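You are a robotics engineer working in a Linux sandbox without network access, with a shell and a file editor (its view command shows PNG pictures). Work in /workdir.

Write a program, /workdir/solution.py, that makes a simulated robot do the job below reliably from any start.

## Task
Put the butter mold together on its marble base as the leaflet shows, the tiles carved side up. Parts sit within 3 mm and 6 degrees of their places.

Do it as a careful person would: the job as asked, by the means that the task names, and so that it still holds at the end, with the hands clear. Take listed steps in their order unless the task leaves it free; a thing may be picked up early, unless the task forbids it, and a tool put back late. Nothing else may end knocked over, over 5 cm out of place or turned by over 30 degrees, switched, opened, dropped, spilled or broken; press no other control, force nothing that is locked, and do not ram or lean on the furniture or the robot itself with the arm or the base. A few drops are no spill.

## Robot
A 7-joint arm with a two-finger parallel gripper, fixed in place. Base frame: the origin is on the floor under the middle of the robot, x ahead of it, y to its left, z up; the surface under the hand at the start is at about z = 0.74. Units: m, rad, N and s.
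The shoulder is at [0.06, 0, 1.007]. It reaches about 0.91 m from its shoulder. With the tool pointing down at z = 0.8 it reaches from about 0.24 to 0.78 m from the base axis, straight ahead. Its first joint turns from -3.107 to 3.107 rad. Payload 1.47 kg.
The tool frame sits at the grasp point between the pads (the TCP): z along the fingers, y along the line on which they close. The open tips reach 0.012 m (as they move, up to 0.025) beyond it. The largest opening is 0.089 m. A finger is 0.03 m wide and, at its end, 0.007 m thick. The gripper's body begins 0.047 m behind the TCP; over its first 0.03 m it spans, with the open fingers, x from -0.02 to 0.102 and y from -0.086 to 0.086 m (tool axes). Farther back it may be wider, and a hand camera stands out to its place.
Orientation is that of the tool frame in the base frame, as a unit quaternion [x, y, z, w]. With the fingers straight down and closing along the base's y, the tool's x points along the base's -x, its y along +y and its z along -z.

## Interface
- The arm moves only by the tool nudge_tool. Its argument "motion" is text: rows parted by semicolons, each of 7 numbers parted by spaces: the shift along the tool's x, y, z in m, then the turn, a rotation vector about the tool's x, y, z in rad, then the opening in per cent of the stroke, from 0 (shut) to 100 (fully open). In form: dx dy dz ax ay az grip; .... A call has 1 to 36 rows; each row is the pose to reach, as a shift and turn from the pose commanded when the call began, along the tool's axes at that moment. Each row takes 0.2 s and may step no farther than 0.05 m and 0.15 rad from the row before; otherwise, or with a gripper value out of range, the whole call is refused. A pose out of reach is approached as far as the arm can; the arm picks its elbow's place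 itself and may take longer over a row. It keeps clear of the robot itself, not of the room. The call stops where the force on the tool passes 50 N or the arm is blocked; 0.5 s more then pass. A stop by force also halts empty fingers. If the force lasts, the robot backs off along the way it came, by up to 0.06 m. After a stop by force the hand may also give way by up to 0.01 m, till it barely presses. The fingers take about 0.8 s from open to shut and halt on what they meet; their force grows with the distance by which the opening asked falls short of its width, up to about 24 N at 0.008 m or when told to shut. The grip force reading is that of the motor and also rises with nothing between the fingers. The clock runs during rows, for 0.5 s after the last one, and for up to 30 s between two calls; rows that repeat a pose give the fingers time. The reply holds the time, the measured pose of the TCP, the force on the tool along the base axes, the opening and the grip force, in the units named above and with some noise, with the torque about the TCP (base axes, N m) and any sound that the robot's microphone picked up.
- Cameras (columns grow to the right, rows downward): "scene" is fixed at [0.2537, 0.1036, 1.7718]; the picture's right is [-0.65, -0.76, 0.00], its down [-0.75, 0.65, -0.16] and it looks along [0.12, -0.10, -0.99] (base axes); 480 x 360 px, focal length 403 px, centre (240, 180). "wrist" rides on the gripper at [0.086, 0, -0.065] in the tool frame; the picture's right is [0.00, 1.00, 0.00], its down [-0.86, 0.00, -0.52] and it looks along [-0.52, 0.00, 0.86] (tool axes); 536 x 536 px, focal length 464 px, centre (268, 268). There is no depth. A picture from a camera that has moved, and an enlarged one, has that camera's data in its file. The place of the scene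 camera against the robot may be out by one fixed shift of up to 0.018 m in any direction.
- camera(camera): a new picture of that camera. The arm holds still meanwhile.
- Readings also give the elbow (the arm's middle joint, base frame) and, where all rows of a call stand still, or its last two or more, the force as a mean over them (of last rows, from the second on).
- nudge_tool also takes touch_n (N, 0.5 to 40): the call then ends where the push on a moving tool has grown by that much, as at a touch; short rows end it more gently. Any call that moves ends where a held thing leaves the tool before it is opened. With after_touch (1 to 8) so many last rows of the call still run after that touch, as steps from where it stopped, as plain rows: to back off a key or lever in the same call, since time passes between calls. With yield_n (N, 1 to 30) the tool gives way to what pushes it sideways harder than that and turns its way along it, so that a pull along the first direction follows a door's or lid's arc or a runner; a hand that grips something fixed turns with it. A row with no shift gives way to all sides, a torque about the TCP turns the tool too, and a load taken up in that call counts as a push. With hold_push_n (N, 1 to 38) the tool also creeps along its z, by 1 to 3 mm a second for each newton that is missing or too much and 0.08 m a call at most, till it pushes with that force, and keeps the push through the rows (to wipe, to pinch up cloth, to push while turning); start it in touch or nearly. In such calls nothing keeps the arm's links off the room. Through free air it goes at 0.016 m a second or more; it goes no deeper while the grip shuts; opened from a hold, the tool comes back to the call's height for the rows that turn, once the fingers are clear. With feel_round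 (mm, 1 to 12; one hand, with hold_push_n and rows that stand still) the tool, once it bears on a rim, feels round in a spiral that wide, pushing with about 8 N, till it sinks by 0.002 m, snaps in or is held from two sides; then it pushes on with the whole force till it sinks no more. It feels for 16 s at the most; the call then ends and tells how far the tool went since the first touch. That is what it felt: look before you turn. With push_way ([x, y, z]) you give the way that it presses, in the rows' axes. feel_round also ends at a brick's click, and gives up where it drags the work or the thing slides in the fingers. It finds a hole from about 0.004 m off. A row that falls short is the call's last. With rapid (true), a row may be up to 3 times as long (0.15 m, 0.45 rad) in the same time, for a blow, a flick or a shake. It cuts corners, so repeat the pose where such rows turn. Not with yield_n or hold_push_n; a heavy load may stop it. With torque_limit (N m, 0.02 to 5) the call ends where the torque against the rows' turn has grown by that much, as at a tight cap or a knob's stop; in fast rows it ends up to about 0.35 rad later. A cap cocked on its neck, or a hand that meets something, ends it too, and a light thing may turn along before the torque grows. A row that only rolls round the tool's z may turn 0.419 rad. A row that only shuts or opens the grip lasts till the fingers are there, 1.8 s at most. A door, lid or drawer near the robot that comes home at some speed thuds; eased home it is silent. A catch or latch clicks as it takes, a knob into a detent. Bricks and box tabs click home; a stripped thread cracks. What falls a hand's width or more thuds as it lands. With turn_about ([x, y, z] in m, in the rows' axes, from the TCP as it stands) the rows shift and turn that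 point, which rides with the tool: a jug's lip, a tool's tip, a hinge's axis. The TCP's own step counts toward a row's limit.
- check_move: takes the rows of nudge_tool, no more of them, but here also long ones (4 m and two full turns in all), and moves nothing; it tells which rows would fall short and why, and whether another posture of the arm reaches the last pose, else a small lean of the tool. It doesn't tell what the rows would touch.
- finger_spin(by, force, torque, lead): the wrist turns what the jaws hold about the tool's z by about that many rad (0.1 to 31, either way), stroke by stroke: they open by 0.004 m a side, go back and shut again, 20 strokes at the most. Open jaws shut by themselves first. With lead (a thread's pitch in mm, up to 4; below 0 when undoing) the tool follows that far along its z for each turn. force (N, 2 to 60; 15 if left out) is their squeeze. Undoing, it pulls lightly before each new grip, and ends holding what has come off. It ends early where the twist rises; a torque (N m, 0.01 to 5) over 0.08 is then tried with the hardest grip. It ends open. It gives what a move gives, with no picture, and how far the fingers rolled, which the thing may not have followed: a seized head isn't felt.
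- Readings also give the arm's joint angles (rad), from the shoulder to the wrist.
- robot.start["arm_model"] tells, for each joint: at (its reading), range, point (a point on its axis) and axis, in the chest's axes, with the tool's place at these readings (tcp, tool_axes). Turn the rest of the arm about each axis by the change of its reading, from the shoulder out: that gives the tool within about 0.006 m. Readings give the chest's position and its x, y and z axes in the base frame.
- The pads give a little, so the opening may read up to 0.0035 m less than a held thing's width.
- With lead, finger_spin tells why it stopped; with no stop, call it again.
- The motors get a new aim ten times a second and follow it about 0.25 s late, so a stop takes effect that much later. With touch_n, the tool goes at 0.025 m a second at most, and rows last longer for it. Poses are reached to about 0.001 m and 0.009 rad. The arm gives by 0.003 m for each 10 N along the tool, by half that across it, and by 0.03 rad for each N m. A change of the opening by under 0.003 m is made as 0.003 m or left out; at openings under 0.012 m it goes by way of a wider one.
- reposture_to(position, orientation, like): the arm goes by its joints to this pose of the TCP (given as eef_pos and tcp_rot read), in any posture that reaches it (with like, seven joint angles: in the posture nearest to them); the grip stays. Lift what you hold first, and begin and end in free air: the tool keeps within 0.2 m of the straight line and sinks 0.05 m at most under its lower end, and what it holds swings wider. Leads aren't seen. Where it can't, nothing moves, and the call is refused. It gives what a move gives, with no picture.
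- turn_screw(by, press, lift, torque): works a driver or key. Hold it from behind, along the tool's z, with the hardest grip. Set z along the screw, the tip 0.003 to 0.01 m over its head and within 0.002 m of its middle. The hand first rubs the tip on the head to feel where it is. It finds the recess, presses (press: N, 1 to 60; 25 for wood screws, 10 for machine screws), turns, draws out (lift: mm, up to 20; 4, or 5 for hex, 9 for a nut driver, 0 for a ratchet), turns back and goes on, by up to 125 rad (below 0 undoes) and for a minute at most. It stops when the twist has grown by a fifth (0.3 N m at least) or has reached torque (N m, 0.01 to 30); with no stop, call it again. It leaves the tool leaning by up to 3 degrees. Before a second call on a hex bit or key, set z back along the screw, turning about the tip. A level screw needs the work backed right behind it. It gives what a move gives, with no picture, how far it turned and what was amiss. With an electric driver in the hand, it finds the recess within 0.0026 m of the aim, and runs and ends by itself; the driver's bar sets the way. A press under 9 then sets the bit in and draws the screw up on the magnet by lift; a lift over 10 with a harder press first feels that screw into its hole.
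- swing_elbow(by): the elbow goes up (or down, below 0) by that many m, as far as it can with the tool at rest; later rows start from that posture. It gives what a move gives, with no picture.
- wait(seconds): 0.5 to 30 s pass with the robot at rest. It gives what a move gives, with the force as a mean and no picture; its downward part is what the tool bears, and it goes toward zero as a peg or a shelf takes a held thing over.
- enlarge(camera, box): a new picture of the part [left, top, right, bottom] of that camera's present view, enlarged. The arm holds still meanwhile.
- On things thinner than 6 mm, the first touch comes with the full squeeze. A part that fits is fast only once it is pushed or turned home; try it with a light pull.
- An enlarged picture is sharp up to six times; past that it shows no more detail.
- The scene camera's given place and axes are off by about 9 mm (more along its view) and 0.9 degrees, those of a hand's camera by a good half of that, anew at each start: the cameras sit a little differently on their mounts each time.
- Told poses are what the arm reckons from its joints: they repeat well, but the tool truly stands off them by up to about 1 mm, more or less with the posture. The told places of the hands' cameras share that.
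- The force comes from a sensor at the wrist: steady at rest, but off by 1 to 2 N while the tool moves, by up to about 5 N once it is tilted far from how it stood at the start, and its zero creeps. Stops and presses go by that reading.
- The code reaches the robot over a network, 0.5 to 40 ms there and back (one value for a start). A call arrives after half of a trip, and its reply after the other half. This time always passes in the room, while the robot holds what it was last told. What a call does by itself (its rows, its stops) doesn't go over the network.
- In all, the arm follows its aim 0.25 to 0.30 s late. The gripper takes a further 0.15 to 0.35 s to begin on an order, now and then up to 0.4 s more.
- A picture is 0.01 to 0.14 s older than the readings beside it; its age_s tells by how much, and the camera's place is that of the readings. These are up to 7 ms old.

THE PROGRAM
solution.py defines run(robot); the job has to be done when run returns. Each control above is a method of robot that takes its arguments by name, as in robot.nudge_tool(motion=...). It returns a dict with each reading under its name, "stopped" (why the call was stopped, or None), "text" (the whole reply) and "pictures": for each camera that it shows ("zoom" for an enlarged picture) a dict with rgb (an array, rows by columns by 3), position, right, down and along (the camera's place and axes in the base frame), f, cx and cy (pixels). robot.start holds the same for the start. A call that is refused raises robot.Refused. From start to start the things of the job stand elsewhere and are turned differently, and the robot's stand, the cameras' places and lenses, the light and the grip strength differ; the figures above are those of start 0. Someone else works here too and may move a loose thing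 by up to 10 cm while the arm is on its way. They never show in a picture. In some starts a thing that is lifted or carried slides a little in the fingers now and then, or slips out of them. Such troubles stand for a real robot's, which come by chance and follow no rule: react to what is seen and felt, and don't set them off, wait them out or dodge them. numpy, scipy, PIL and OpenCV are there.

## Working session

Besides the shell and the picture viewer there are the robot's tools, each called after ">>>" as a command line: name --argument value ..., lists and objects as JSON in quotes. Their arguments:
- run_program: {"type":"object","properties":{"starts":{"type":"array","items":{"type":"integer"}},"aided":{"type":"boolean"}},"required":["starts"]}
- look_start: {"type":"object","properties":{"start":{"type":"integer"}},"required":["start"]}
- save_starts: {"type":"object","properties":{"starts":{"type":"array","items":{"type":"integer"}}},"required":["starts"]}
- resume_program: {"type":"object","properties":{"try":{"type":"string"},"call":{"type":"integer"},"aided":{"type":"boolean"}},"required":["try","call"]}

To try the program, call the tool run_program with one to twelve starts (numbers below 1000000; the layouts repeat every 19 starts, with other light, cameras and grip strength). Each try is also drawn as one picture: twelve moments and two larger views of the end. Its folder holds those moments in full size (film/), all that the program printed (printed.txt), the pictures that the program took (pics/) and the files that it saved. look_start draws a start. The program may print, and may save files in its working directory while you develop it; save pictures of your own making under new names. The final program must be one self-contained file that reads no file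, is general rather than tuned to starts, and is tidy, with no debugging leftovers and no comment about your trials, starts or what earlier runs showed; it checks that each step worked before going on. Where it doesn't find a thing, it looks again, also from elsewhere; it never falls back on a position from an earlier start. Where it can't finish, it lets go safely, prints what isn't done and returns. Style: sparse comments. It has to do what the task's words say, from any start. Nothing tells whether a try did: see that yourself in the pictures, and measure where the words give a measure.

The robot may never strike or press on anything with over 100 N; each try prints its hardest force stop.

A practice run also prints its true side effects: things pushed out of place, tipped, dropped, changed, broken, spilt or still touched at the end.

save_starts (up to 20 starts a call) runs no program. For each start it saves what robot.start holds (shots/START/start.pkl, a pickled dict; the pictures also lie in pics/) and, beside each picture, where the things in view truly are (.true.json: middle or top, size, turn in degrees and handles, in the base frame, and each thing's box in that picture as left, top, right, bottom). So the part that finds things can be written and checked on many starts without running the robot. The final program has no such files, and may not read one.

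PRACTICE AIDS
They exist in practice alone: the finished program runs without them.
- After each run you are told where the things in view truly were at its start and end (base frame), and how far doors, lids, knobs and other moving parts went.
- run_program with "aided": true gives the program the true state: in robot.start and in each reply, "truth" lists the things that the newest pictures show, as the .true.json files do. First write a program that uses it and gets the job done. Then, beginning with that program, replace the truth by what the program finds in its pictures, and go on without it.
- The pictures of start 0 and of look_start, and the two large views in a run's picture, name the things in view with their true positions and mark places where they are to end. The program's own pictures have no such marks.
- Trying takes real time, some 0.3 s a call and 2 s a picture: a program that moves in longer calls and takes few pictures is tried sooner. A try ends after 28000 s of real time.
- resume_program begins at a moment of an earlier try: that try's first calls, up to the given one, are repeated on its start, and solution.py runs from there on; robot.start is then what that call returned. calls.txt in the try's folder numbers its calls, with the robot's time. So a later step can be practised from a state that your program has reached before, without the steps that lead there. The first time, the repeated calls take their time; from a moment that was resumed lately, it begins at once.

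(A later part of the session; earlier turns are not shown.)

View /workdir/v/a.png

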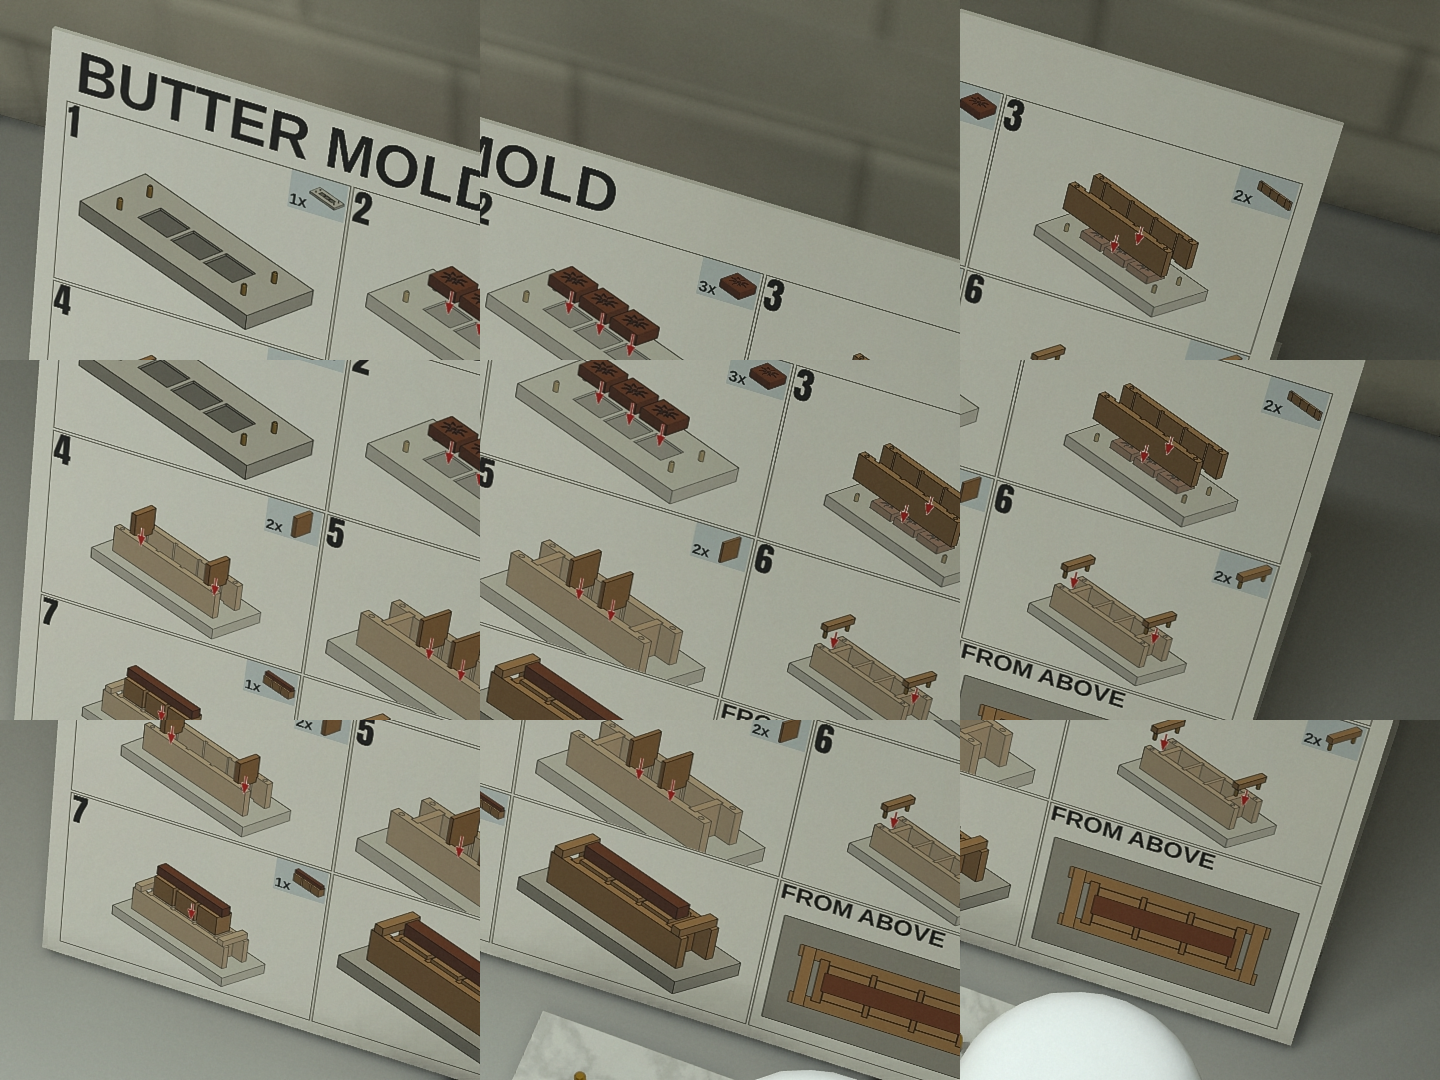

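View /workdir/runs/004_start2/film.png

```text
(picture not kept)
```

```bash
cd /workdir; python3 - <<'E'
import json,numpy as np,collections
var=collections.defaultdict(set); keys=collections.defaultdict(set)
for s in range(19):
    t=json.load(open(f'/workdir/shots/{s}/pics/000_scene.true.json'))['things']
    line=[]
    for x in t:
        keys[x['name']]|=set(x)
        var[x['name']].add((tuple(x.get('size',[])),x.get('tilt'),tuple(x.get('foot_top_z',[]))))
        p=x['centre']
        line.append('%s(%.2f,%.2f|%.2f,%s)'%(''.join(w[0] for w in x['name'].split()),p[0],p[1],np.hypot(p[0],p[1]),x.get('yaw')))
    print(s,' '.join(line))
for k in var: print(k,var[k],keys[k])
E
```

```text
0 mmb(0.47,0.01|0.47,-94.0) ct(0.55,-0.17|0.58,75.0) ct(0.48,0.21|0.52,116.0) ct(0.63,-0.01|0.63,13.0) gs(0.37,0.33|0.49,-80.0) gs(0.30,0.26|0.40,84.0) eb(0.45,-0.19|0.49,-112.0) eb(0.43,-0.23|0.49,-112.0) td(0.42,-0.26|0.50,-112.0) td(0.40,-0.30|0.50,-112.0) pc(0.36,-0.06|0.36,-175.0) pc(0.63,-0.24|0.67,-146.0) tp(0.30,0.04|0.31,95.0) tb(0.45,0.51|0.68,175.0) l(0.78,0.04|0.78,-92.0) rmriw(0.41,0.60|0.73,None)
1 mmb(0.33,0.44|0.55,-55.0) ct(0.19,0.40|0.44,-129.0) ct(0.17,0.63|0.66,51.0) ct(0.26,0.68|0.73,175.0) gs(0.45,0.54|0.70,-54.0) gs(0.05,0.67|0.68,63.0) eb(0.49,0.35|0.60,-41.0) eb(0.52,0.32|0.61,-41.0) td(0.55,0.29|0.62,-41.0) td(0.58,0.27|0.64,-41.0) pc(0.69,0.34|0.77,40.0) pc(0.27,0.31|0.41,-170.0) tp(0.55,0.09|0.56,-101.0) sh(0.57,0.28|0.63,-41.0)
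2 mmb(0.35,0.52|0.63,-139.0) ct(0.56,0.41|0.69,-129.0) ct(0.13,0.47|0.48,-35.0) ct(0.20,0.56|0.60,161.0) gs(0.25,0.34|0.42,117.0) gs(0.16,0.73|0.75,-87.0) eb(0.49,0.32|0.59,-38.0) eb(0.53,0.30|0.60,-38.0) td(0.56,0.27|0.62,-38.0) td(0.59,0.25|0.64,-38.0) pc(0.71,0.30|0.77,74.0) pc(0.64,0.13|0.65,69.0) tp(0.52,0.12|0.53,-18.0) sh(0.57,0.26|0.63,-38.0)
3 mmb(0.37,0.40|0.55,-41.0) ct(0.46,0.48|0.67,73.0) ct(0.32,0.68|0.75,53.0) ct(0.17,0.39|0.42,-56.0) gs(0.20,0.61|0.64,70.0) gs(0.16,0.46|0.49,138.0) eb(0.54,0.27|0.60,-48.0) eb(0.56,0.24|0.61,-48.0) td(0.59,0.21|0.63,-48.0) td(0.62,0.18|0.64,-48.0) pc(0.47,0.08|0.48,-138.0) pc(0.52,0.15|0.54,-106.0) tp(0.35,0.24|0.43,138.0) tb(0.03,0.75|0.75,-140.0)
4 mmb(0.37,-0.02|0.37,-85.0) ct(0.23,0.10|0.26,-53.0) ct(0.27,0.01|0.27,-91.0) ct(0.54,0.10|0.55,107.0) gs(0.55,0.34|0.64,37.0) gs(0.33,0.24|0.41,-175.0) eb(0.45,-0.18|0.48,-90.0) eb(0.45,-0.22|0.50,-90.0) td(0.45,-0.26|0.52,-90.0) td(0.45,-0.30|0.54,-90.0) pc(0.55,-0.08|0.55,9.0) pc(0.55,-0.39|0.67,-162.0) tp(0.32,-0.29|0.43,139.0) sh(0.45,-0.28|0.53,-90.0)
5 mmb(0.50,0.11|0.51,-19.0) ct(0.31,0.19|0.37,3.0) ct(0.66,0.29|0.72,33.0) ct(0.54,0.28|0.61,150.0) gs(0.47,0.40|0.61,-74.0) gs(0.35,0.40|0.53,-88.0) eb(0.51,-0.06|0.52,-88.0) eb(0.52,-0.10|0.52,-88.0) td(0.52,-0.14|0.53,-88.0) td(0.52,-0.18|0.55,-88.0) pc(0.62,-0.15|0.64,-121.0) pc(0.44,-0.07|0.45,-6.0) tp(0.33,-0.05|0.33,-177.0)
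6 mmb(0.43,-0.06|0.44,-64.0) ct(0.62,0.05|0.63,8.0) ct(0.54,0.28|0.60,70.0) ct(0.56,0.19|0.59,-89.0) gs(0.41,0.14|0.43,-176.0) gs(0.38,0.29|0.47,93.0) eb(0.54,-0.27|0.60,-92.0) eb(0.54,-0.31|0.62,-92.0) td(0.54,-0.35|0.64,-92.0) td(0.53,-0.39|0.66,-92.0) pc(0.35,-0.29|0.45,164.0) pc(0.59,-0.15|0.61,75.0) tp(0.36,-0.42|0.56,163.0)
7 mmb(0.49,0.08|0.49,149.0) ct(0.48,0.23|0.53,100.0) ct(0.57,0.34|0.67,67.0) ct(0.64,0.34|0.73,-18.0) gs(0.36,0.39|0.53,-77.0) gs(0.29,0.10|0.31,-99.0) eb(0.59,-0.16|0.61,-101.0) eb(0.58,-0.20|0.62,-101.0) td(0.58,-0.24|0.63,-101.0) td(0.57,-0.28|0.63,-101.0) pc(0.33,-0.13|0.36,94.0) pc(0.38,-0.28|0.47,149.0) tp(0.46,-0.27|0.53,104.0) sh(0.57,-0.26|0.63,-101.0)
8 mmb(0.47,-0.01|0.47,-90.0) ct(0.58,0.28|0.64,-2.0) ct(0.58,0.04|0.58,-126.0) ct(0.60,-0.06|0.60,-9.0) gs(0.43,0.30|0.52,78.0) gs(0.34,0.23|0.41,-100.0) eb(0.48,-0.20|0.52,-90.0) eb(0.48,-0.24|0.54,-90.0) td(0.48,-0.28|0.56,-90.0) td(0.48,-0.32|0.58,-90.0) pc(0.60,-0.21|0.63,-67.0) tp(0.34,-0.05|0.34,126.0) sh(0.48,-0.30|0.57,-90.0) l(0.75,0.05|0.75,-87.0)
9 mmb(0.48,0.03|0.48,-80.0) ct(0.23,0.20|0.30,142.0) ct(0.54,0.25|0.60,144.0) ct(0.33,0.10|0.34,-175.0) gs(0.38,0.34|0.50,114.0) gs(0.28,0.26|0.38,92.0) eb(0.49,-0.15|0.51,-95.0) eb(0.48,-0.19|0.52,-95.0) td(0.48,-0.23|0.53,-95.0) td(0.48,-0.27|0.55,-95.0) pc(0.55,-0.31|0.63,-177.0) pc(0.27,-0.06|0.27,-110.0) tp(0.36,-0.26|0.44,78.0) l(0.73,0.12|0.74,-83.0) sh(0.48,-0.25|0.54,-95.0)
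10 mmb(0.42,-0.04|0.43,-93.0) ct(0.68,0.09|0.68,131.0) ct(0.24,0.15|0.29,50.0) ct(0.47,-0.22|0.52,25.0) gs(0.50,0.20|0.54,-113.0) gs(0.29,-0.19|0.34,96.0) eb(0.49,-0.32|0.59,-112.0) eb(0.48,-0.36|0.60,-112.0) td(0.46,-0.40|0.61,-112.0) td(0.45,-0.43|0.62,-112.0) pc(0.41,-0.22|0.46,2.0) pc(0.53,-0.43|0.68,81.0) tp(0.29,-0.44|0.52,51.0) sh(0.46,-0.41|0.62,-112.0)
11 mmb(0.44,0.38|0.58,-42.0) ct(0.26,0.66|0.71,-48.0) ct(0.49,0.51|0.71,85.0) ct(0.33,0.24|0.41,27.0) gs(0.36,0.57|0.67,50.0) gs(0.20,0.46|0.50,140.0) eb(0.60,0.25|0.65,-45.0) eb(0.63,0.22|0.67,-45.0) td(0.66,0.19|0.69,-45.0) td(0.69,0.16|0.71,-45.0) pc(0.58,0.45|0.73,159.0) pc(0.47,0.15|0.49,152.0) tp(0.57,0.11|0.58,114.0) sh(0.68,0.18|0.70,-45.0)
12 mmb(0.41,0.45|0.61,-117.0) ct(0.25,0.50|0.56,130.0) ct(0.34,0.65|0.74,169.0) ct(0.29,0.78|0.83,-51.0) gs(0.27,0.32|0.42,122.0) gs(0.11,0.54|0.55,167.0) eb(0.56,0.34|0.65,-53.0) eb(0.58,0.31|0.66,-53.0) td(0.60,0.27|0.66,-53.0) td(0.63,0.24|0.67,-53.0) pc(0.61,0.41|0.74,-9.0) pc(0.61,0.17|0.64,140.0) tp(0.45,0.18|0.48,21.0) l(0.61,0.63|0.87,-45.0) sh(0.62,0.26|0.67,-53.0)
13 mmb(0.50,0.03|0.50,-95.0) ct(0.61,0.14|0.63,107.0) ct(0.42,0.27|0.50,19.0) ct(0.58,0.23|0.62,133.0) gs(0.31,0.23|0.39,70.0) gs(0.32,0.02|0.32,107.0) eb(0.48,-0.17|0.51,-94.0) eb(0.48,-0.20|0.52,-94.0) td(0.48,-0.24|0.54,-94.0) td(0.47,-0.28|0.55,-94.0) pc(0.37,-0.12|0.39,70.0) pc(0.38,-0.38|0.54,-76.0) tp(0.35,-0.23|0.42,96.0) sh(0.47,-0.27|0.54,-94.0)
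14 mmb(0.47,-0.05|0.47,-80.0) ct(0.60,-0.13|0.61,-29.0) ct(0.58,0.10|0.59,84.0) ct(0.52,0.17|0.55,-168.0) gs(0.43,0.21|0.48,90.0) gs(0.33,0.09|0.34,82.0) eb(0.51,-0.23|0.56,-95.0) eb(0.50,-0.27|0.57,-95.0) td(0.50,-0.31|0.59,-95.0) td(0.50,-0.35|0.61,-95.0) pc(0.62,-0.32|0.70,112.0) pc(0.71,-0.33|0.78,157.0) tp(0.35,-0.30|0.46,144.0) sh(0.50,-0.33|0.60,-95.0)
15 mmb(0.32,0.40|0.51,-49.0) ct(0.21,0.60|0.64,11.0) ct(0.21,0.30|0.37,-161.0) ct(0.28,0.80|0.84,-9.0) gs(0.07,0.47|0.47,-27.0) gs(0.34,0.58|0.67,-52.0) eb(0.51,0.29|0.59,-32.0) eb(0.55,0.27|0.61,-32.0) td(0.58,0.25|0.63,-32.0) td(0.61,0.23|0.65,-32.0) pc(0.51,0.06|0.51,-127.0) pc(0.50,0.19|0.53,-160.0) tp(0.42,0.15|0.44,-23.0) l(0.54,0.60|0.81,-41.0) sh(0.60,0.24|0.64,-32.0)
16 mmb(0.41,0.45|0.61,-127.0) ct(0.26,0.73|0.77,-151.0) ct(0.36,0.59|0.69,-103.0) ct(0.26,0.53|0.59,-51.0) gs(0.18,0.53|0.56,139.0) gs(0.30,0.30|0.43,128.0) eb(0.52,0.27|0.58,-62.0) eb(0.54,0.23|0.59,-62.0) td(0.56,0.20|0.59,-62.0) td(0.58,0.16|0.60,-62.0) pc(0.68,0.25|0.72,-106.0) tp(0.49,0.35|0.60,56.0) l(0.65,0.59|0.88,-52.0) sh(0.57,0.18|0.59,-62.0)
17 mmb(0.33,0.49|0.59,-48.0) ct(0.27,0.76|0.81,169.0) ct(0.27,0.40|0.48,120.0) ct(0.37,0.64|0.74,140.0) gs(0.13,0.75|0.76,-34.0) gs(0.10,0.52|0.53,108.0) eb(0.47,0.32|0.57,-40.0) eb(0.51,0.29|0.58,-40.0) td(0.54,0.27|0.60,-40.0) td(0.57,0.24|0.62,-40.0) pc(0.45,0.58|0.74,-128.0) pc(0.55,0.46|0.72,35.0) tp(0.38,0.22|0.44,76.0) tb(-0.04,0.82|0.82,-140.0)
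18 mmb(0.31,0.38|0.49,-46.0) ct(0.38,0.57|0.69,-136.0) ct(0.35,0.65|0.74,-71.0) ct(0.43,0.46|0.63,67.0) gs(0.17,0.71|0.73,123.0) gs(0.12,0.58|0.59,-37.0) eb(0.57,0.39|0.69,-32.0) eb(0.60,0.37|0.70,-32.0) td(0.64,0.35|0.72,-32.0) td(0.67,0.33|0.74,-32.0) pc(0.51,0.26|0.57,144.0) pc(0.44,0.21|0.49,-84.0) tp(0.58,0.15|0.60,-166.0) sh(0.65,0.34|0.73,-32.0)
marble mold base {((0.24, 0.12, 0.036), 0, (0.74, 0.776))} {'centre', 'box', 'name', 'tilt', 'size', 'foot_top_z', 'yaw'}
carved tile {((0.041, 0.041, 0.016), 0, (0.74, 0.756))} {'centre', 'box', 'name', 'tilt', 'size', 'foot_top_z', 'yaw'}
grooved side {((0.198, 0.013, 0.048), 0, (0.74, 0.788))} {'centre', 'box', 'name', 'tilt', 'size', 'foot_top_z', 'yaw'}
end board {((0.009, 0.049, 0.048), 0, (0.745, 0.793))} {'centre', 'box', 'name', 'tilt', 'size', 'foot_top_z', 'yaw'}
thin divider {((0.005, 0.049, 0.048), 0, (0.745, 0.793))} {'centre', 'box', 'name', 'tilt', 'size', 'foot_top_z', 'yaw'}
pinned clamp {((0.012, 0.068, 0.03), 0, (0.74, 0.77)), ((0.012, 0.068, 0.03), 5, (0.739, 0.776))} {'centre', 'box', 'name', 'tilt', 'size', 'foot_top_z', 'yaw'}
triple presser {((0.14, 0.041, 0.058), 0, (0.74, 0.798))} {'centre', 'box', 'name', 'tilt', 'size', 'foot_top_z', 'yaw'}
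thyme box {((0.09, 0.048, 0.018), 0, (0.74, 0.758))} {'centre', 'box', 'name', 'tilt', 'size', 'foot_top_z', 'yaw'}
leaflet {((0.42, 0.193, 0.265), 0, (0.74, 1.005))} {'centre', 'box', 'name', 'tilt', 'size', 'foot_top_z', 'yaw'}
red mailer right inner wall {((), None, ())} {'centre', 'handles', 'box', 'name', 'now', 'shut_open', 'axis', 'pivot', 'moves'}
slotted holder {((0.24, 0.08, 0.016), 0, (0.74, 0.756))} {'centre', 'box', 'name', 'tilt', 'size', 'foot_top_z', 'yaw'}
```

```bash
cd /workdir; cat > solution.py <<'E'
import numpy as np, time, os, pickle
from scipy.spatial.transform import Rotation as Rot
def down(yaw):
    c,s=np.cos(yaw),np.sin(yaw)
    return np.array([[c,s,0],[s,-c,0],[0,0,-1.]])
def run(robot):
    st={'r':robot.start}
    print(os.getcwd(), os.listdir('.'), os.cpu_count())
    def go(p,R,grip=100):
        r=st['r']; p0=np.array(r['eef_pos']); R0=Rot.from_quat(r['tcp_rot']).as_matrix()
        d=R0.T@(p-p0); a=Rot.from_matrix(R0.T@R).as_rotvec()
        n=int(max(np.linalg.norm(d)/0.045,np.linalg.norm(a)/0.14,1))+1
        rows=['%.5f %.5f %.5f %.5f %.5f %.5f %.1f'%(*(d*k/n),*(a*k/n),grip) for k in range(1,n+1)]
        t=time.time()
        r=robot.nudge_tool(motion=';'.join(rows)); st['r']=r
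        R1=Rot.from_quat(r['tcp_rot']).as_matrix()
        print('err',np.round((np.array(r['eef_pos'])-p)*1000,1),np.round(Rot.from_matrix(R.T@R1).as_rotvec(),4),list(r['pictures']),'%.1fs'%(time.time()-t),r['joint angles'])
        return r
    T=robot.start['truth']
    T=T if isinstance(T,list) else T['things']
    def look(c,yaw,dist,grip=100):
        R=down(yaw)
        al=np.array([-0.517,0,0.856])
        p=np.array(c)-R@(al*dist+np.array([0.086,0,-0.065]))
        go(np.array([*st['r']['eef_pos'][:2],0.9]),Rot.from_quat(st['r']['tcp_rot']).as_matrix())
        r=go(p,R,grip)
        t=time.time()
        r=robot.camera(camera='wrist'); print('cam %.1f'%(time.time()-t))
        t=time.time()
        robot.enlarge(camera='wrist',box=[134,134,402,402]); print('enl %.1f'%(time.time()-t))
        return r
    def f(n,i=0): return [x for x in T if x['name']==n][i]
    r=look(f('marble mold base')['centre'],np.pi,0.3); print(r['text']); print(st['r']['text']); print(list(st['r']))
    look(f('carved tile',1)['centre'],np.pi,0.2)
    look(f('grooved side',1)['centre'],np.pi,0.27)
    look(f('grooved side',0)['centre'],np.pi,0.27)
    look(f('triple presser',0)['centre'],np.pi,0.25)
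    look(f('pinned clamp',0)['centre'],np.pi,0.2)
    look(f('thin divider',0)['centre'],np.pi+0.5,0.27)
E
```

```text
(no output)
```

>>> run_program --starts '[0]' --aided true

```text
start 0: the program ran to its end; ended at 22 s after 28 calls; force stops 0; side effects: none; picture: runs/005_start0/film.png
truly, at the start (base frame, m): marble mold base middle [0.471, 0.005, 0.758], turned -94.0 degrees; carved tile middle [0.552, -0.173, 0.748], turned 75.0 degrees; carved tile middle [0.481, 0.208, 0.748], turned 116.0 degrees; carved tile middle [0.63, -0.015, 0.748], turned 13.0 degrees; grooved side middle [0.368, 0.326, 0.764], turned -80.0 degrees; grooved side middle [0.304, 0.261, 0.764], turned 84.0 degrees; end board middle [0.448, -0.19, 0.769], turned -112.0 degrees; end board middle [0.434, -0.227, 0.769], turned -112.0 degrees; thin divider middle [0.419, -0.264, 0.769], turned -112.0 degrees; thin divider middle [0.404, -0.301, 0.769], turned -112.0 degrees; pinned clamp middle [0.359, -0.06, 0.755], turned -175.0 degrees; pinned clamp middle [0.631, -0.238, 0.755], turned -146.0 degrees; triple presser middle [0.305, 0.037, 0.769], turned 95.0 degrees; thyme box middle [0.449, 0.505, 0.749], turned 175.0 degrees; leaflet middle [0.776, 0.037, 0.873], turned -92.0 degrees; red mailer right inner wall middle [0.405, 0.604, 0.741], turned to 0.0 degrees (shut 90.0, open 0.0)
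truly, at the end (base frame, m): marble mold base middle [0.471, 0.005, 0.758], turned -94.0 degrees; carved tile middle [0.552, -0.173, 0.748], turned 75.0 degrees; carved tile middle [0.481, 0.208, 0.748], turned 116.0 degrees; carved tile middle [0.63, -0.015, 0.748], turned 13.0 degrees; grooved side middle [0.368, 0.326, 0.764], turned -80.0 degrees; grooved side middle [0.304, 0.261, 0.764], turned 84.0 degrees; end board middle [0.448, -0.19, 0.769], turned -112.0 degrees; end board middle [0.434, -0.227, 0.769], turned -112.0 degrees; thin divider middle [0.419, -0.264, 0.769], turned -112.0 degrees; thin divider middle [0.404, -0.301, 0.769], turned -112.0 degrees; pinned clamp middle [0.359, -0.06, 0.755], turned -175.0 degrees; pinned clamp middle [0.631, -0.238, 0.755], turned -146.0 degrees; triple presser middle [0.305, 0.037, 0.769], turned 95.0 degrees; slotted holder middle [0.412, -0.283, 0.748], turned -112.0 degrees
truly, parts that move: red mailer right inner wall turns from 90 (shut) to 0 (open) degrees: 0 at the start, 0 to 0 on the way, 0 at the end; red mailer right wall top turns from 90 (shut) to 0 (open) degrees: 0 at the start, 0 to 0 on the way, 0 at the end
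/workdir/runs/005_start0 ['.link', 'solution.py', 'printed.txt', 'pics'] 2
err [-0.2 -0.1  0.7] [0. 0. 0.] [] 0.8s [0.489, 0.119, 0.089, 2.098, -0.014, 0.927, -2.557]
err [-0.4 -0.1 -0.5] [-0.002  0.    -0.   ] [] 1.1s [0.237, -0.428, -0.204, 2.499, -0.096, 1.063, -3.046]
cam 0.4
enl 0.3
taken
time: 3.1
eef_pos: [0.4015, 0.0049, 0.9493]
tcp_rot: [0.0, 1.0, 0.001, 0.0]
force: [-0.1, -0.2, -0.4]
torque: [0.03, -0.01, -0.01]
grip_width: 0.0889
finger_force: 0.0
joint angles: [0.237, -0.428, -0.204, 2.499, -0.096, 1.063, -3.046]
elbow: [-0.0101, -0.0281, 1.295]
joints allow a turn about the tool's z of: [6.283, -0.873]
chest position: [-0.0, 0.0001, 1.0072]
chest axes: [[1.0, -0.0001, 0.0], [0.0001, 1.0, 0.0], [0.0, 0.0, 1.0]]
['stopped', 'text', 'time', 'eef_pos', 'tcp_rot', 'force', 'torque', 'grip_width', 'finger_force', 'joint angles', 'elbow', "joints allow a turn about the tool's z of", 'chest position', 'chest axes', 'truth', 'pictures']
err [-0.3  0.2 -0.8] [ 0.002  0.002 -0.002] [] 0.5s [0.243, -0.354, -0.223, 2.592, -0.099, 0.901, -3.049]
err [ 1.1 -1.3  1. ] [ 0.     0.    -0.002] [] 1.3s [0.457, 0.106, 0.014, 2.26, -0.002, 0.775, -2.669]
cam 0.5
enl 0.4
err [ 0.1  1.7 -0.1] [0. 0. 0.] [] 1.0s [0.454, 0.033, 0.021, 2.204, -0.002, 0.902, -2.667]
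err [ 1.   0.3 -0.1] [-0.002  0.     0.006] [] 1.6s [0.672, -0.478, 0.25, 2.59, 0.134, 1.018, -2.313]
cam 0.5
enl 0.4
err [-1.1 -0.1 -0.5] [0. 0. 0.] [] 1.1s [0.675, -0.431, 0.262, 2.649, 0.138, 0.913, -2.306]
err [0.2 0.6 0.1] [ 0.006 -0.004 -0.004] [] 1.0s [0.63, -0.145, 0.274, 2.304, 0.038, 0.981, -2.265]
cam 0.5
enl 0.4
err [-0.2 -0.3  0. ] [0. 0. 0.] [] 0.7s [0.628, -0.099, 0.279, 2.353, 0.026, 0.888, -2.255]
err [-1.2  0.2 -1.3] [-0.004  0.004  0.006] [] 1.3s [0.353, -1.019, -0.162, 2.925, -0.141, 1.236, -2.822]
cam 0.5
enl 0.4
err [0.6 0.1 0.3] [ 0.002 -0.     0.   ] [] 0.6s [0.351, -0.998, -0.171, 2.964, -0.154, 1.178, -2.819]
err [-0.1 -0.2 -0.1] [-0.004  0.006 -0.006] [] 1.0s [0.492, -0.611, -0.744, 2.789, -0.513, 0.902, -2.96]
cam 0.4
enl 0.4
err [0.5 0.9 0.5] [ 0.004 -0.008 -0.   ] [] 0.6s [0.482, -0.705, -0.667, 2.73, -0.48, 1.052, -2.953]
err [ -9.2  64.2 -10.5] [-0.0034 -0.0029  0.1441] [] 1.3s [1.431, -2.023, -0.827, 2.278, -1.47, 2.412, -3.061]
cam 0.4
enl 0.4
```

```bash
cd /workdir; cat > dev_tile.py <<'E'
import sys,numpy as np
from PIL import Image
out,cols=sys.argv[1],int(sys.argv[2])
im=[np.array(Image.open(x).convert('RGB')) for x in sys.argv[3:]]
H=max(i.shape[0] for i in im);W=max(i.shape[1] for i in im)
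im=[np.pad(i,((0,H-i.shape[0]),(0,W-i.shape[1]),(0,0))) for i in im]
while len(im)%cols: im.append(np.zeros_like(im[0]))
Image.fromarray(np.vstack([np.hstack(im[i:i+cols]) for i in range(0,len(im),cols)])).save(out)
E
ls runs/005_start0/pics/*.png; cd runs/005_start0/pics; python3 /workdir/dev_tile.py /workdir/v/a.png 3 $(ls *zoom.png|head -6)
```

```text
runs/005_start0/pics/000_scene.png
runs/005_start0/pics/000_wrist.png
runs/005_start0/pics/003_wrist.png
runs/005_start0/pics/004_zoom.png
runs/005_start0/pics/008_wrist.png
runs/005_start0/pics/009_zoom.png
runs/005_start0/pics/012_wrist.png
runs/005_start0/pics/013_zoom.png
runs/005_start0/pics/017_wrist.png
runs/005_start0/pics/018_zoom.png
runs/005_start0/pics/021_wrist.png
runs/005_start0/pics/022_zoom.png
runs/005_start0/pics/026_wrist.png
runs/005_start0/pics/027_zoom.png
runs/005_start0/pics/030_wrist.png
runs/005_start0/pics/031_zoom.png
```

View /workdir/v/a.png

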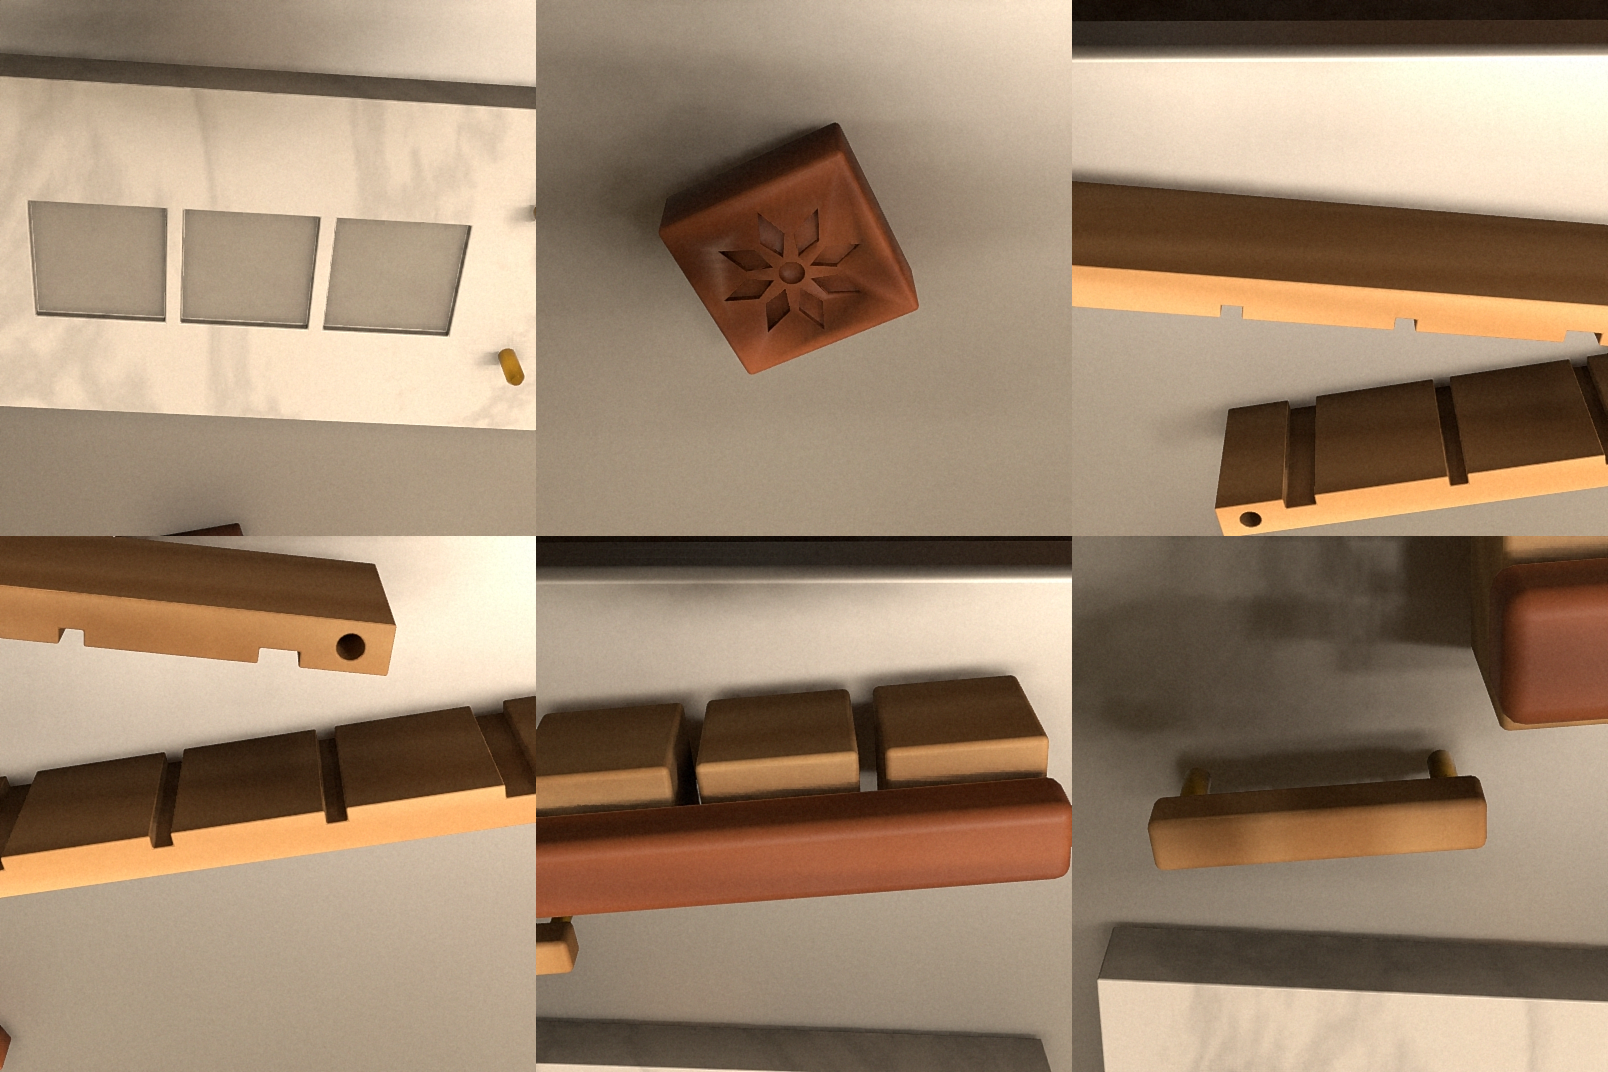

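```bash
cd /workdir; python3 - <<'E'
import pickle,numpy as np
from scipy.spatial.transform import Rotation as Rot
from PIL import Image
np.set_printoptions(precision=4,suppress=True,linewidth=200)
ims=[]
for s in range(19):
    d=pickle.load(open(f'shots/{s}/start.pkl','rb'))
    w=d['pictures']['wrist']; R=Rot.from_quat(d['tcp_rot']).as_matrix()
    m=d['arm_model']
    if s<6: print(s,R.T@(w['position']-d['eef_pos']),R.T@w['along'],R.T@w['right'],d['chest position'], np.array(m['tcp'])+d['chest position']-d['eef_pos'], d['joint angles'])
    ims.append(w['rgb'][::2,::2])
Image.fromarray(np.vstack([np.hstack(ims[i:i+6]) for i in (0,6,12)])).save('v/a.png')
E
cat > solution.py <<'E'
import numpy as np, time, os, pickle
from scipy.spatial.transform import Rotation as Rot
np.set_printoptions(precision=2,suppress=True,linewidth=200)
def down(yaw):
    c,s=np.cos(yaw),np.sin(yaw)
    return np.array([[c,s,0],[s,-c,0],[0,0,-1.]])
def run(robot):
    r=robot.start
    st={'p':np.array(r['eef_pos']),'R':Rot.from_quat(r['tcp_rot']).as_matrix()}
    def rep(tag,r):
        R1=Rot.from_quat(r['tcp_rot']).as_matrix()
        print(tag,r['time'],'err',(np.array(r['eef_pos'])-st['p'])*1000,1000*Rot.from_matrix(R1@st['R'].T).as_rotvec(),r['force'],r['grip_width'])
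    def go(p,R,grip=100,hold=0,tag='go'):
        p0,R0=st['p'],st['R']
        d=R0.T@(p-p0); a=Rot.from_matrix(R0.T@R).as_rotvec()
        n=int(max(np.linalg.norm(d)/0.045,np.linalg.norm(a)/0.14,0))+1
        rows=['%.5f %.5f %.5f %.5f %.5f %.5f %.1f'%(*(d*k/n),*(a*k/n),grip) for k in range(1,n+1)]
        rows+=[rows[-1]]*hold
        r=robot.nudge_tool(motion=';'.join(rows)); st['p']=np.array(p); st['R']=R
        rep(tag,r)
        return r
    go(np.array([0.45,0.2,0.9]),down(2.5))
    for i in range(3): rep('wait',robot.wait(seconds=0.5))
    go(np.array([0.45,0.0,0.9]),down(1.5))
    for i in range(2): rep('wait',robot.wait(seconds=0.5))
    for k in range(1,6): go(np.array([0.45+0.0002*k,0.0,0.9]),down(1.5),tag='x')
    for k in range(1,6): go(np.array([0.451,0.0002*k,0.9]),down(1.5),tag='y')
    for k in range(1,6): go(np.array([0.451,0.001-0.0003*k,0.9]),down(1.5),tag='-y')
    for k in range(1,5): go(np.array([0.451,0.0,0.9]),down(1.5+0.002*k),tag='yaw')
    for k in range(1,5): go(np.array([0.451,0.0,0.9-0.01*k]),down(1.5),tag='z')
    for k in range(1,3): go(np.array([0.451,0.0,0.86+0.02*k]),down(1.5),tag='z')
    go(np.array([0.6,-0.1,0.85]),down(1.),hold=3)
    rep('wait',robot.wait(seconds=0.5))
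    go(np.array([0.45,0.3,0.95]),down(2.),hold=3)
    rep('wait',robot.wait(seconds=0.5))
    go(np.array([0.55,0.3,0.86]),down(2.),hold=3)
    for g in (100,50,20,0):
        go(st['p'],st['R'],grip=g,tag='g'); robot.camera(camera='wrist')
E
```

```text
0 [ 0.0869 -0.0001 -0.065 ] [-0.5169 -0.0008  0.856 ] [-0.0023  1.     -0.0003] [-0.0, 0.0001, 1.0072] [-0.0002  0.0001  0.0003] [0.496, 0.019, 0.082, 1.897, -0.002, 1.225, -2.566]
1 [ 0.0868  0.0001 -0.0651] [-0.5168 -0.0025  0.8561] [-0.001   1.      0.0023] [-0.0, 0.0, 1.007] [ 0.     -0.0002  0.0001] [0.866, -0.435, 0.01, 2.314, 0.005, 1.262, -2.271]
2 [ 0.0867 -0.0008 -0.0647] [-0.5183  0.0005  0.8552] [-0.0002  1.     -0.0006] [-0.0001, -0.0001, 1.007] [-0.0001 -0.0002 -0.0002] [0.834, -0.113, 0.003, 1.957, 0.0, 1.3, -2.304]
3 [ 0.0856 -0.     -0.065 ] [-0.5175  0.0005  0.8557] [ 0.0003  1.     -0.0002] [-0.0001, 0.0001, 1.0071] [0.     0.0001 0.0002] [1.497, 0.016, 0.01, 1.747, 0.0, 1.381, -1.635]
4 [ 0.0866  0.0007 -0.0648] [-0.5168  0.0001  0.8561] [0.0004 1.     0.0001] [0.0, 0.0002, 1.0071] [-0.0003  0.0001 -0.0001] [-1.054, -0.065, -0.024, 1.941, -0.002, 1.264, 2.065]
5 [ 0.0869  0.0008 -0.0648] [-0.5185  0.0001  0.8551] [0.0007 1.     0.0003] [-0.0001, -0.0, 1.007] [ 0.      0.     -0.0001] [0.927, -0.211, 0.003, 2.206, 0.002, 1.147, -2.21]
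```

>>> run_program --starts '[0]'

```text
start 0: the program ran to its end; ended at 43 s after 45 calls; force stops 0; side effects: none; picture: runs/006_start0/film.png
truly, at the start (base frame, m): marble mold base middle [0.471, 0.005, 0.758], turned -94.0 degrees; carved tile middle [0.552, -0.173, 0.748], turned 75.0 degrees; carved tile middle [0.481, 0.208, 0.748], turned 116.0 degrees; carved tile middle [0.63, -0.015, 0.748], turned 13.0 degrees; grooved side middle [0.368, 0.326, 0.764], turned -80.0 degrees; grooved side middle [0.304, 0.261, 0.764], turned 84.0 degrees; end board middle [0.448, -0.19, 0.769], turned -112.0 degrees; end board middle [0.434, -0.227, 0.769], turned -112.0 degrees; thin divider middle [0.419, -0.264, 0.769], turned -112.0 degrees; thin divider middle [0.404, -0.301, 0.769], turned -112.0 degrees; pinned clamp middle [0.359, -0.06, 0.755], turned -175.0 degrees; pinned clamp middle [0.631, -0.238, 0.755], turned -146.0 degrees; triple presser middle [0.305, 0.037, 0.769], turned 95.0 degrees; thyme box middle [0.449, 0.505, 0.749], turned 175.0 degrees; leaflet middle [0.776, 0.037, 0.873], turned -92.0 degrees; red mailer right inner wall middle [0.405, 0.604, 0.741], turned to 0.0 degrees (shut 90.0, open 0.0)
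truly, at the end (base frame, m): marble mold base middle [0.471, 0.005, 0.758], turned -94.0 degrees; carved tile middle [0.552, -0.173, 0.748], turned 75.0 degrees; carved tile middle [0.481, 0.208, 0.748], turned 116.0 degrees; carved tile middle [0.63, -0.015, 0.748], turned 13.0 degrees; grooved side middle [0.368, 0.326, 0.764], turned -80.0 degrees; grooved side middle [0.304, 0.261, 0.764], turned 84.0 degrees; end board middle [0.448, -0.19, 0.769], turned -112.0 degrees; end board middle [0.434, -0.227, 0.769], turned -112.0 degrees; thin divider middle [0.419, -0.264, 0.769], turned -112.0 degrees; thin divider middle [0.404, -0.301, 0.769], turned -112.0 degrees; pinned clamp middle [0.631, -0.238, 0.755], turned -146.0 degrees; triple presser middle [0.305, 0.037, 0.769], turned 95.0 degrees; thyme box middle [0.449, 0.505, 0.749], turned 175.0 degrees; leaflet middle [0.776, 0.037, 0.873], turned -92.0 degrees; red mailer right inner wall middle [0.405, 0.604, 0.741], turned to 0.0 degrees (shut 90.0, open 0.0); red mailer right wall top middle [0.405, 0.637, 0.741], turned to 0.0 degrees (shut 90.0, open 0.0)
truly, parts that move: red mailer right inner wall turns from 90 (shut) to 0 (open) degrees: 0 at the start, 0 to 0 on the way, 0 at the end; red mailer right wall top turns from 90 (shut) to 0 (open) degrees: 0 at the start, 0 to 0 on the way, 0 at the end
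.7  0.1  0. ] [ 1.36 -1.46  1.47] [-0.2, 0.1, -0.3] 0.0889
x 10.5 err [-0.9  0.1  0. ] [ 1.36 -1.46  1.47] [-0.3, 0.0, -0.3] 0.0889
x 11.3 err [-1.1  0.1  0. ] [ 1.36 -1.46  1.47] [-0.1, 0.0, -0.4] 0.0889
x 12.1 err [-0.3 -0.5  0.1] [ 1.36 -1.46  1.47] [-0.4, -0.3, -0.3] 0.0889
x 12.8 err [-0.5 -0.4  0. ] [ 1.36 -1.46  1.47] [-0.3, 0.0, -0.3] 0.0889
y 13.6 err [-0.5 -0.6  0. ] [ 1.36 -1.46  1.47] [-0.4, -0.2, -0.2] 0.0889
y 14.4 err [-0.1 -0.2  0.1] [ 1.36 -1.46  1.47] [-0.5, -0.3, -0.4] 0.0889
y 15.2 err [-0.2 -0.5  0. ] [ 1.36 -1.46  1.47] [-0.5, -0.1, -0.3] 0.0889
y 16.0 err [-0.6  0.1  0.3] [-0.1  -2.83  1.47] [-0.3, 0.0, -0.3] 0.0889
y 16.8 err [-0.5 -0.1  0.4] [ 1.36 -1.46  1.47] [-0.4, -0.2, -0.4] 0.0889
-y 17.5 err [-0.5  0.2  0.3] [ 1.36 -1.46  1.47] [-0.3, -0.1, -0.4] 0.0889
-y 18.3 err [-0.5  0.5  0.3] [ 1.36 -1.46  1.47] [-0.1, 0.0, -0.2] 0.0889
-y 19.1 err [-0.7 -0.4  0. ] [ 1.36 -1.46  1.47] [-0.3, 0.1, -0.2] 0.0889
-y 19.9 err [-0.8 -0.2  0. ] [ 1.36 -1.46  1.47] [0.0, 0.0, -0.3] 0.0889
-y 20.6 err [-0.8  0.1  0. ] [ 1.36 -1.46  1.47] [-0.2, -0.1, -0.2] 0.0889
yaw 21.4 err [-0.8 -0.4  0. ] [ 1.37 -1.46 -0.53] [-0.1, 0.0, -0.3] 0.0889
yaw 22.2 err [-0.7 -0.4  0. ] [ 1.37 -1.46 -2.53] [0.0, 0.1, -0.4] 0.0889
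yaw 23.0 err [-0.8 -0.4  0. ] [ 1.37 -1.46 -4.53] [0.1, -0.2, -0.3] 0.0889
yaw 23.8 err [-0.8 -0.4  0. ] [ 1.37 -1.46  1.95] [-0.3, -0.1, -0.5] 0.0889
z 24.5 err [-0.6  0.3  0.3] [-0.1  -2.83  1.47] [-0.4, -0.4, -0.1] 0.0889
z 25.3 err [-0.9 -0.3  0.2] [ 1.36 -1.46  1.47] [-0.2, -0.2, -0.1] 0.0889
z 26.1 err [-0.7 -0.3  0.2] [ 1.36 -1.46  1.47] [0.0, -0.5, 0.0] 0.0889
z 26.9 err [-0.7 -0.1  0.2] [ 1.36 -1.46  1.47] [-0.3, -0.6, -0.2] 0.0889
z 27.6 err [-0.4 -0.   0.2] [-0.1  -2.83  1.47] [-0.4, -0.4, -0.1] 0.0889
z 28.4 err [ 0.  -0.1  0.3] [ 1.26 -4.29  1.47] [-0.2, -0.4, -0.2] 0.0889
go 30.6 err [-1.2 -0.5  0.3] [ 0.16 -4.47 -1.15] [-0.1, -0.2, 0.0] 0.0889
wait 31.6 err [-1.2 -0.6  0.2] [ 0.96 -1.75 -1.15] [-0.3, -0.1, -0.1] 0.0889
go 34.8 err [-0.2 -0.3  0.8] [-1.08 -1.68  1.08] [0.1, -0.4, -0.2] 0.0889
wait 35.9 err [-0.1 -0.4  0.7] [-1.08 -1.68  1.08] [-0.3, -0.3, -0.2] 0.0889
go 37.6 err [ 0.  -0.2 -0.1] [-1.08 -1.68  1.08] [-0.2, -0.2, 0.1] 0.0889
g 38.4 err [ 0.  -0.2  0. ] [-1.08 -1.68  1.08] [-0.3, -0.3, 0.1] 0.0889
g 40.1 err [ 0.  -0.2  0. ] [-1.08 -1.68  1.08] [-0.2, -0.2, -0.2] 0.0441
g 41.3 err [ 0.  -0.2  0. ] [-1.08 -1.68  1.08] [-0.2, -0.1, 0.1] 0.0179
g 42.7 err [ 0.  -0.2  0. ] [-1.08 -1.68  1.08] [-0.2, -0.3, 0.0] 0.0
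```

View /workdir/v/a.png

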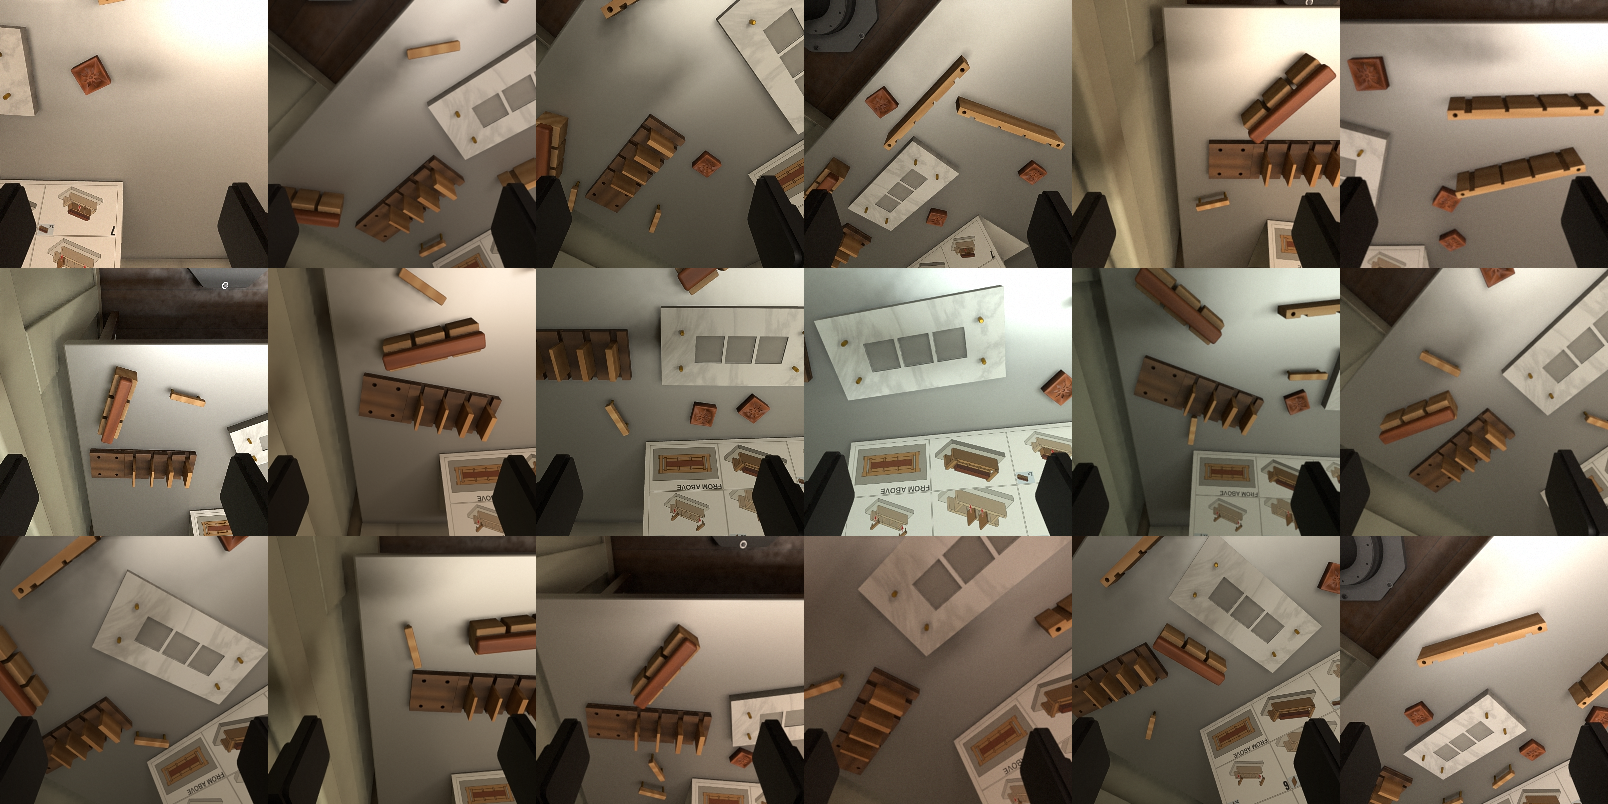

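```bash
cd /workdir; cat > solution.py <<'E'
import numpy as np, time, os, pickle
from scipy.spatial.transform import Rotation as Rot
np.set_printoptions(precision=1,suppress=True,linewidth=200)
def down(yaw):
    c,s=np.cos(yaw),np.sin(yaw)
    return np.array([[c,s,0],[s,-c,0],[0,0,-1.]])
def run(robot):
    r=robot.start
    st={'p':np.array(r['eef_pos']),'R':Rot.from_quat(r['tcp_rot']).as_matrix()}
    log=[]
    def go(p,R,grip=100,hold=0,tag='go',**kw):
        p0,R0=st['p'],st['R']
        d=R0.T@(p-p0); a=Rot.from_matrix(R0.T@R).as_rotvec()
        n=int(max(np.linalg.norm(d)/0.045,np.linalg.norm(a)/0.14,0))+1
        rows=['%.6f %.6f %.6f %.6f %.6f %.6f %.1f'%(*(d*k/n),*(a*k/n),grip) for k in range(1,n+1)]
        rows+=[rows[-1]]*hold
        r=robot.nudge_tool(motion=';'.join(rows),**kw); st['p']=np.array(p); st['R']=R
        c=robot.camera(camera='wrist')['pictures']['wrist']; del c['rgb']
        log.append((tag,np.array(p),R,r,c))
        return r
    go(np.array([0.5,0.0,0.88]),down(1.5))
    for k in range(1,25): go(np.array([0.5,0.0,0.88-0.0003*k]),down(1.5),tag='z')
    for k in range(1,13): go(np.array([0.5,0.0,0.87]),down(1.5+0.003*k),tag='yaw')
    for k in range(1,13): go(np.array([0.5,0.0003*k,0.87]),down(1.5),tag='y')
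    for k in range(1,6):
        go(np.array([0.5+0.01*np.cos(k),0.01*np.sin(k),0.9]),down(1.5+0.05*np.cos(2*k)),tag='away')
        go(np.array([0.5,0.0,0.87]),down(1.5),tag='back')
    for k in range(1,7): go(np.array([0.5,0.0,0.87-0.005*k]),down(1.5),tag='touch',touch_n=5)
    pickle.dump(log,open('log.pkl','wb'))
E
cat > dev_last.sh <<'E'
ls -d /workdir/runs/*_start* | sort -V | tail -${1:-1}
E
```

```text
(no output)
```

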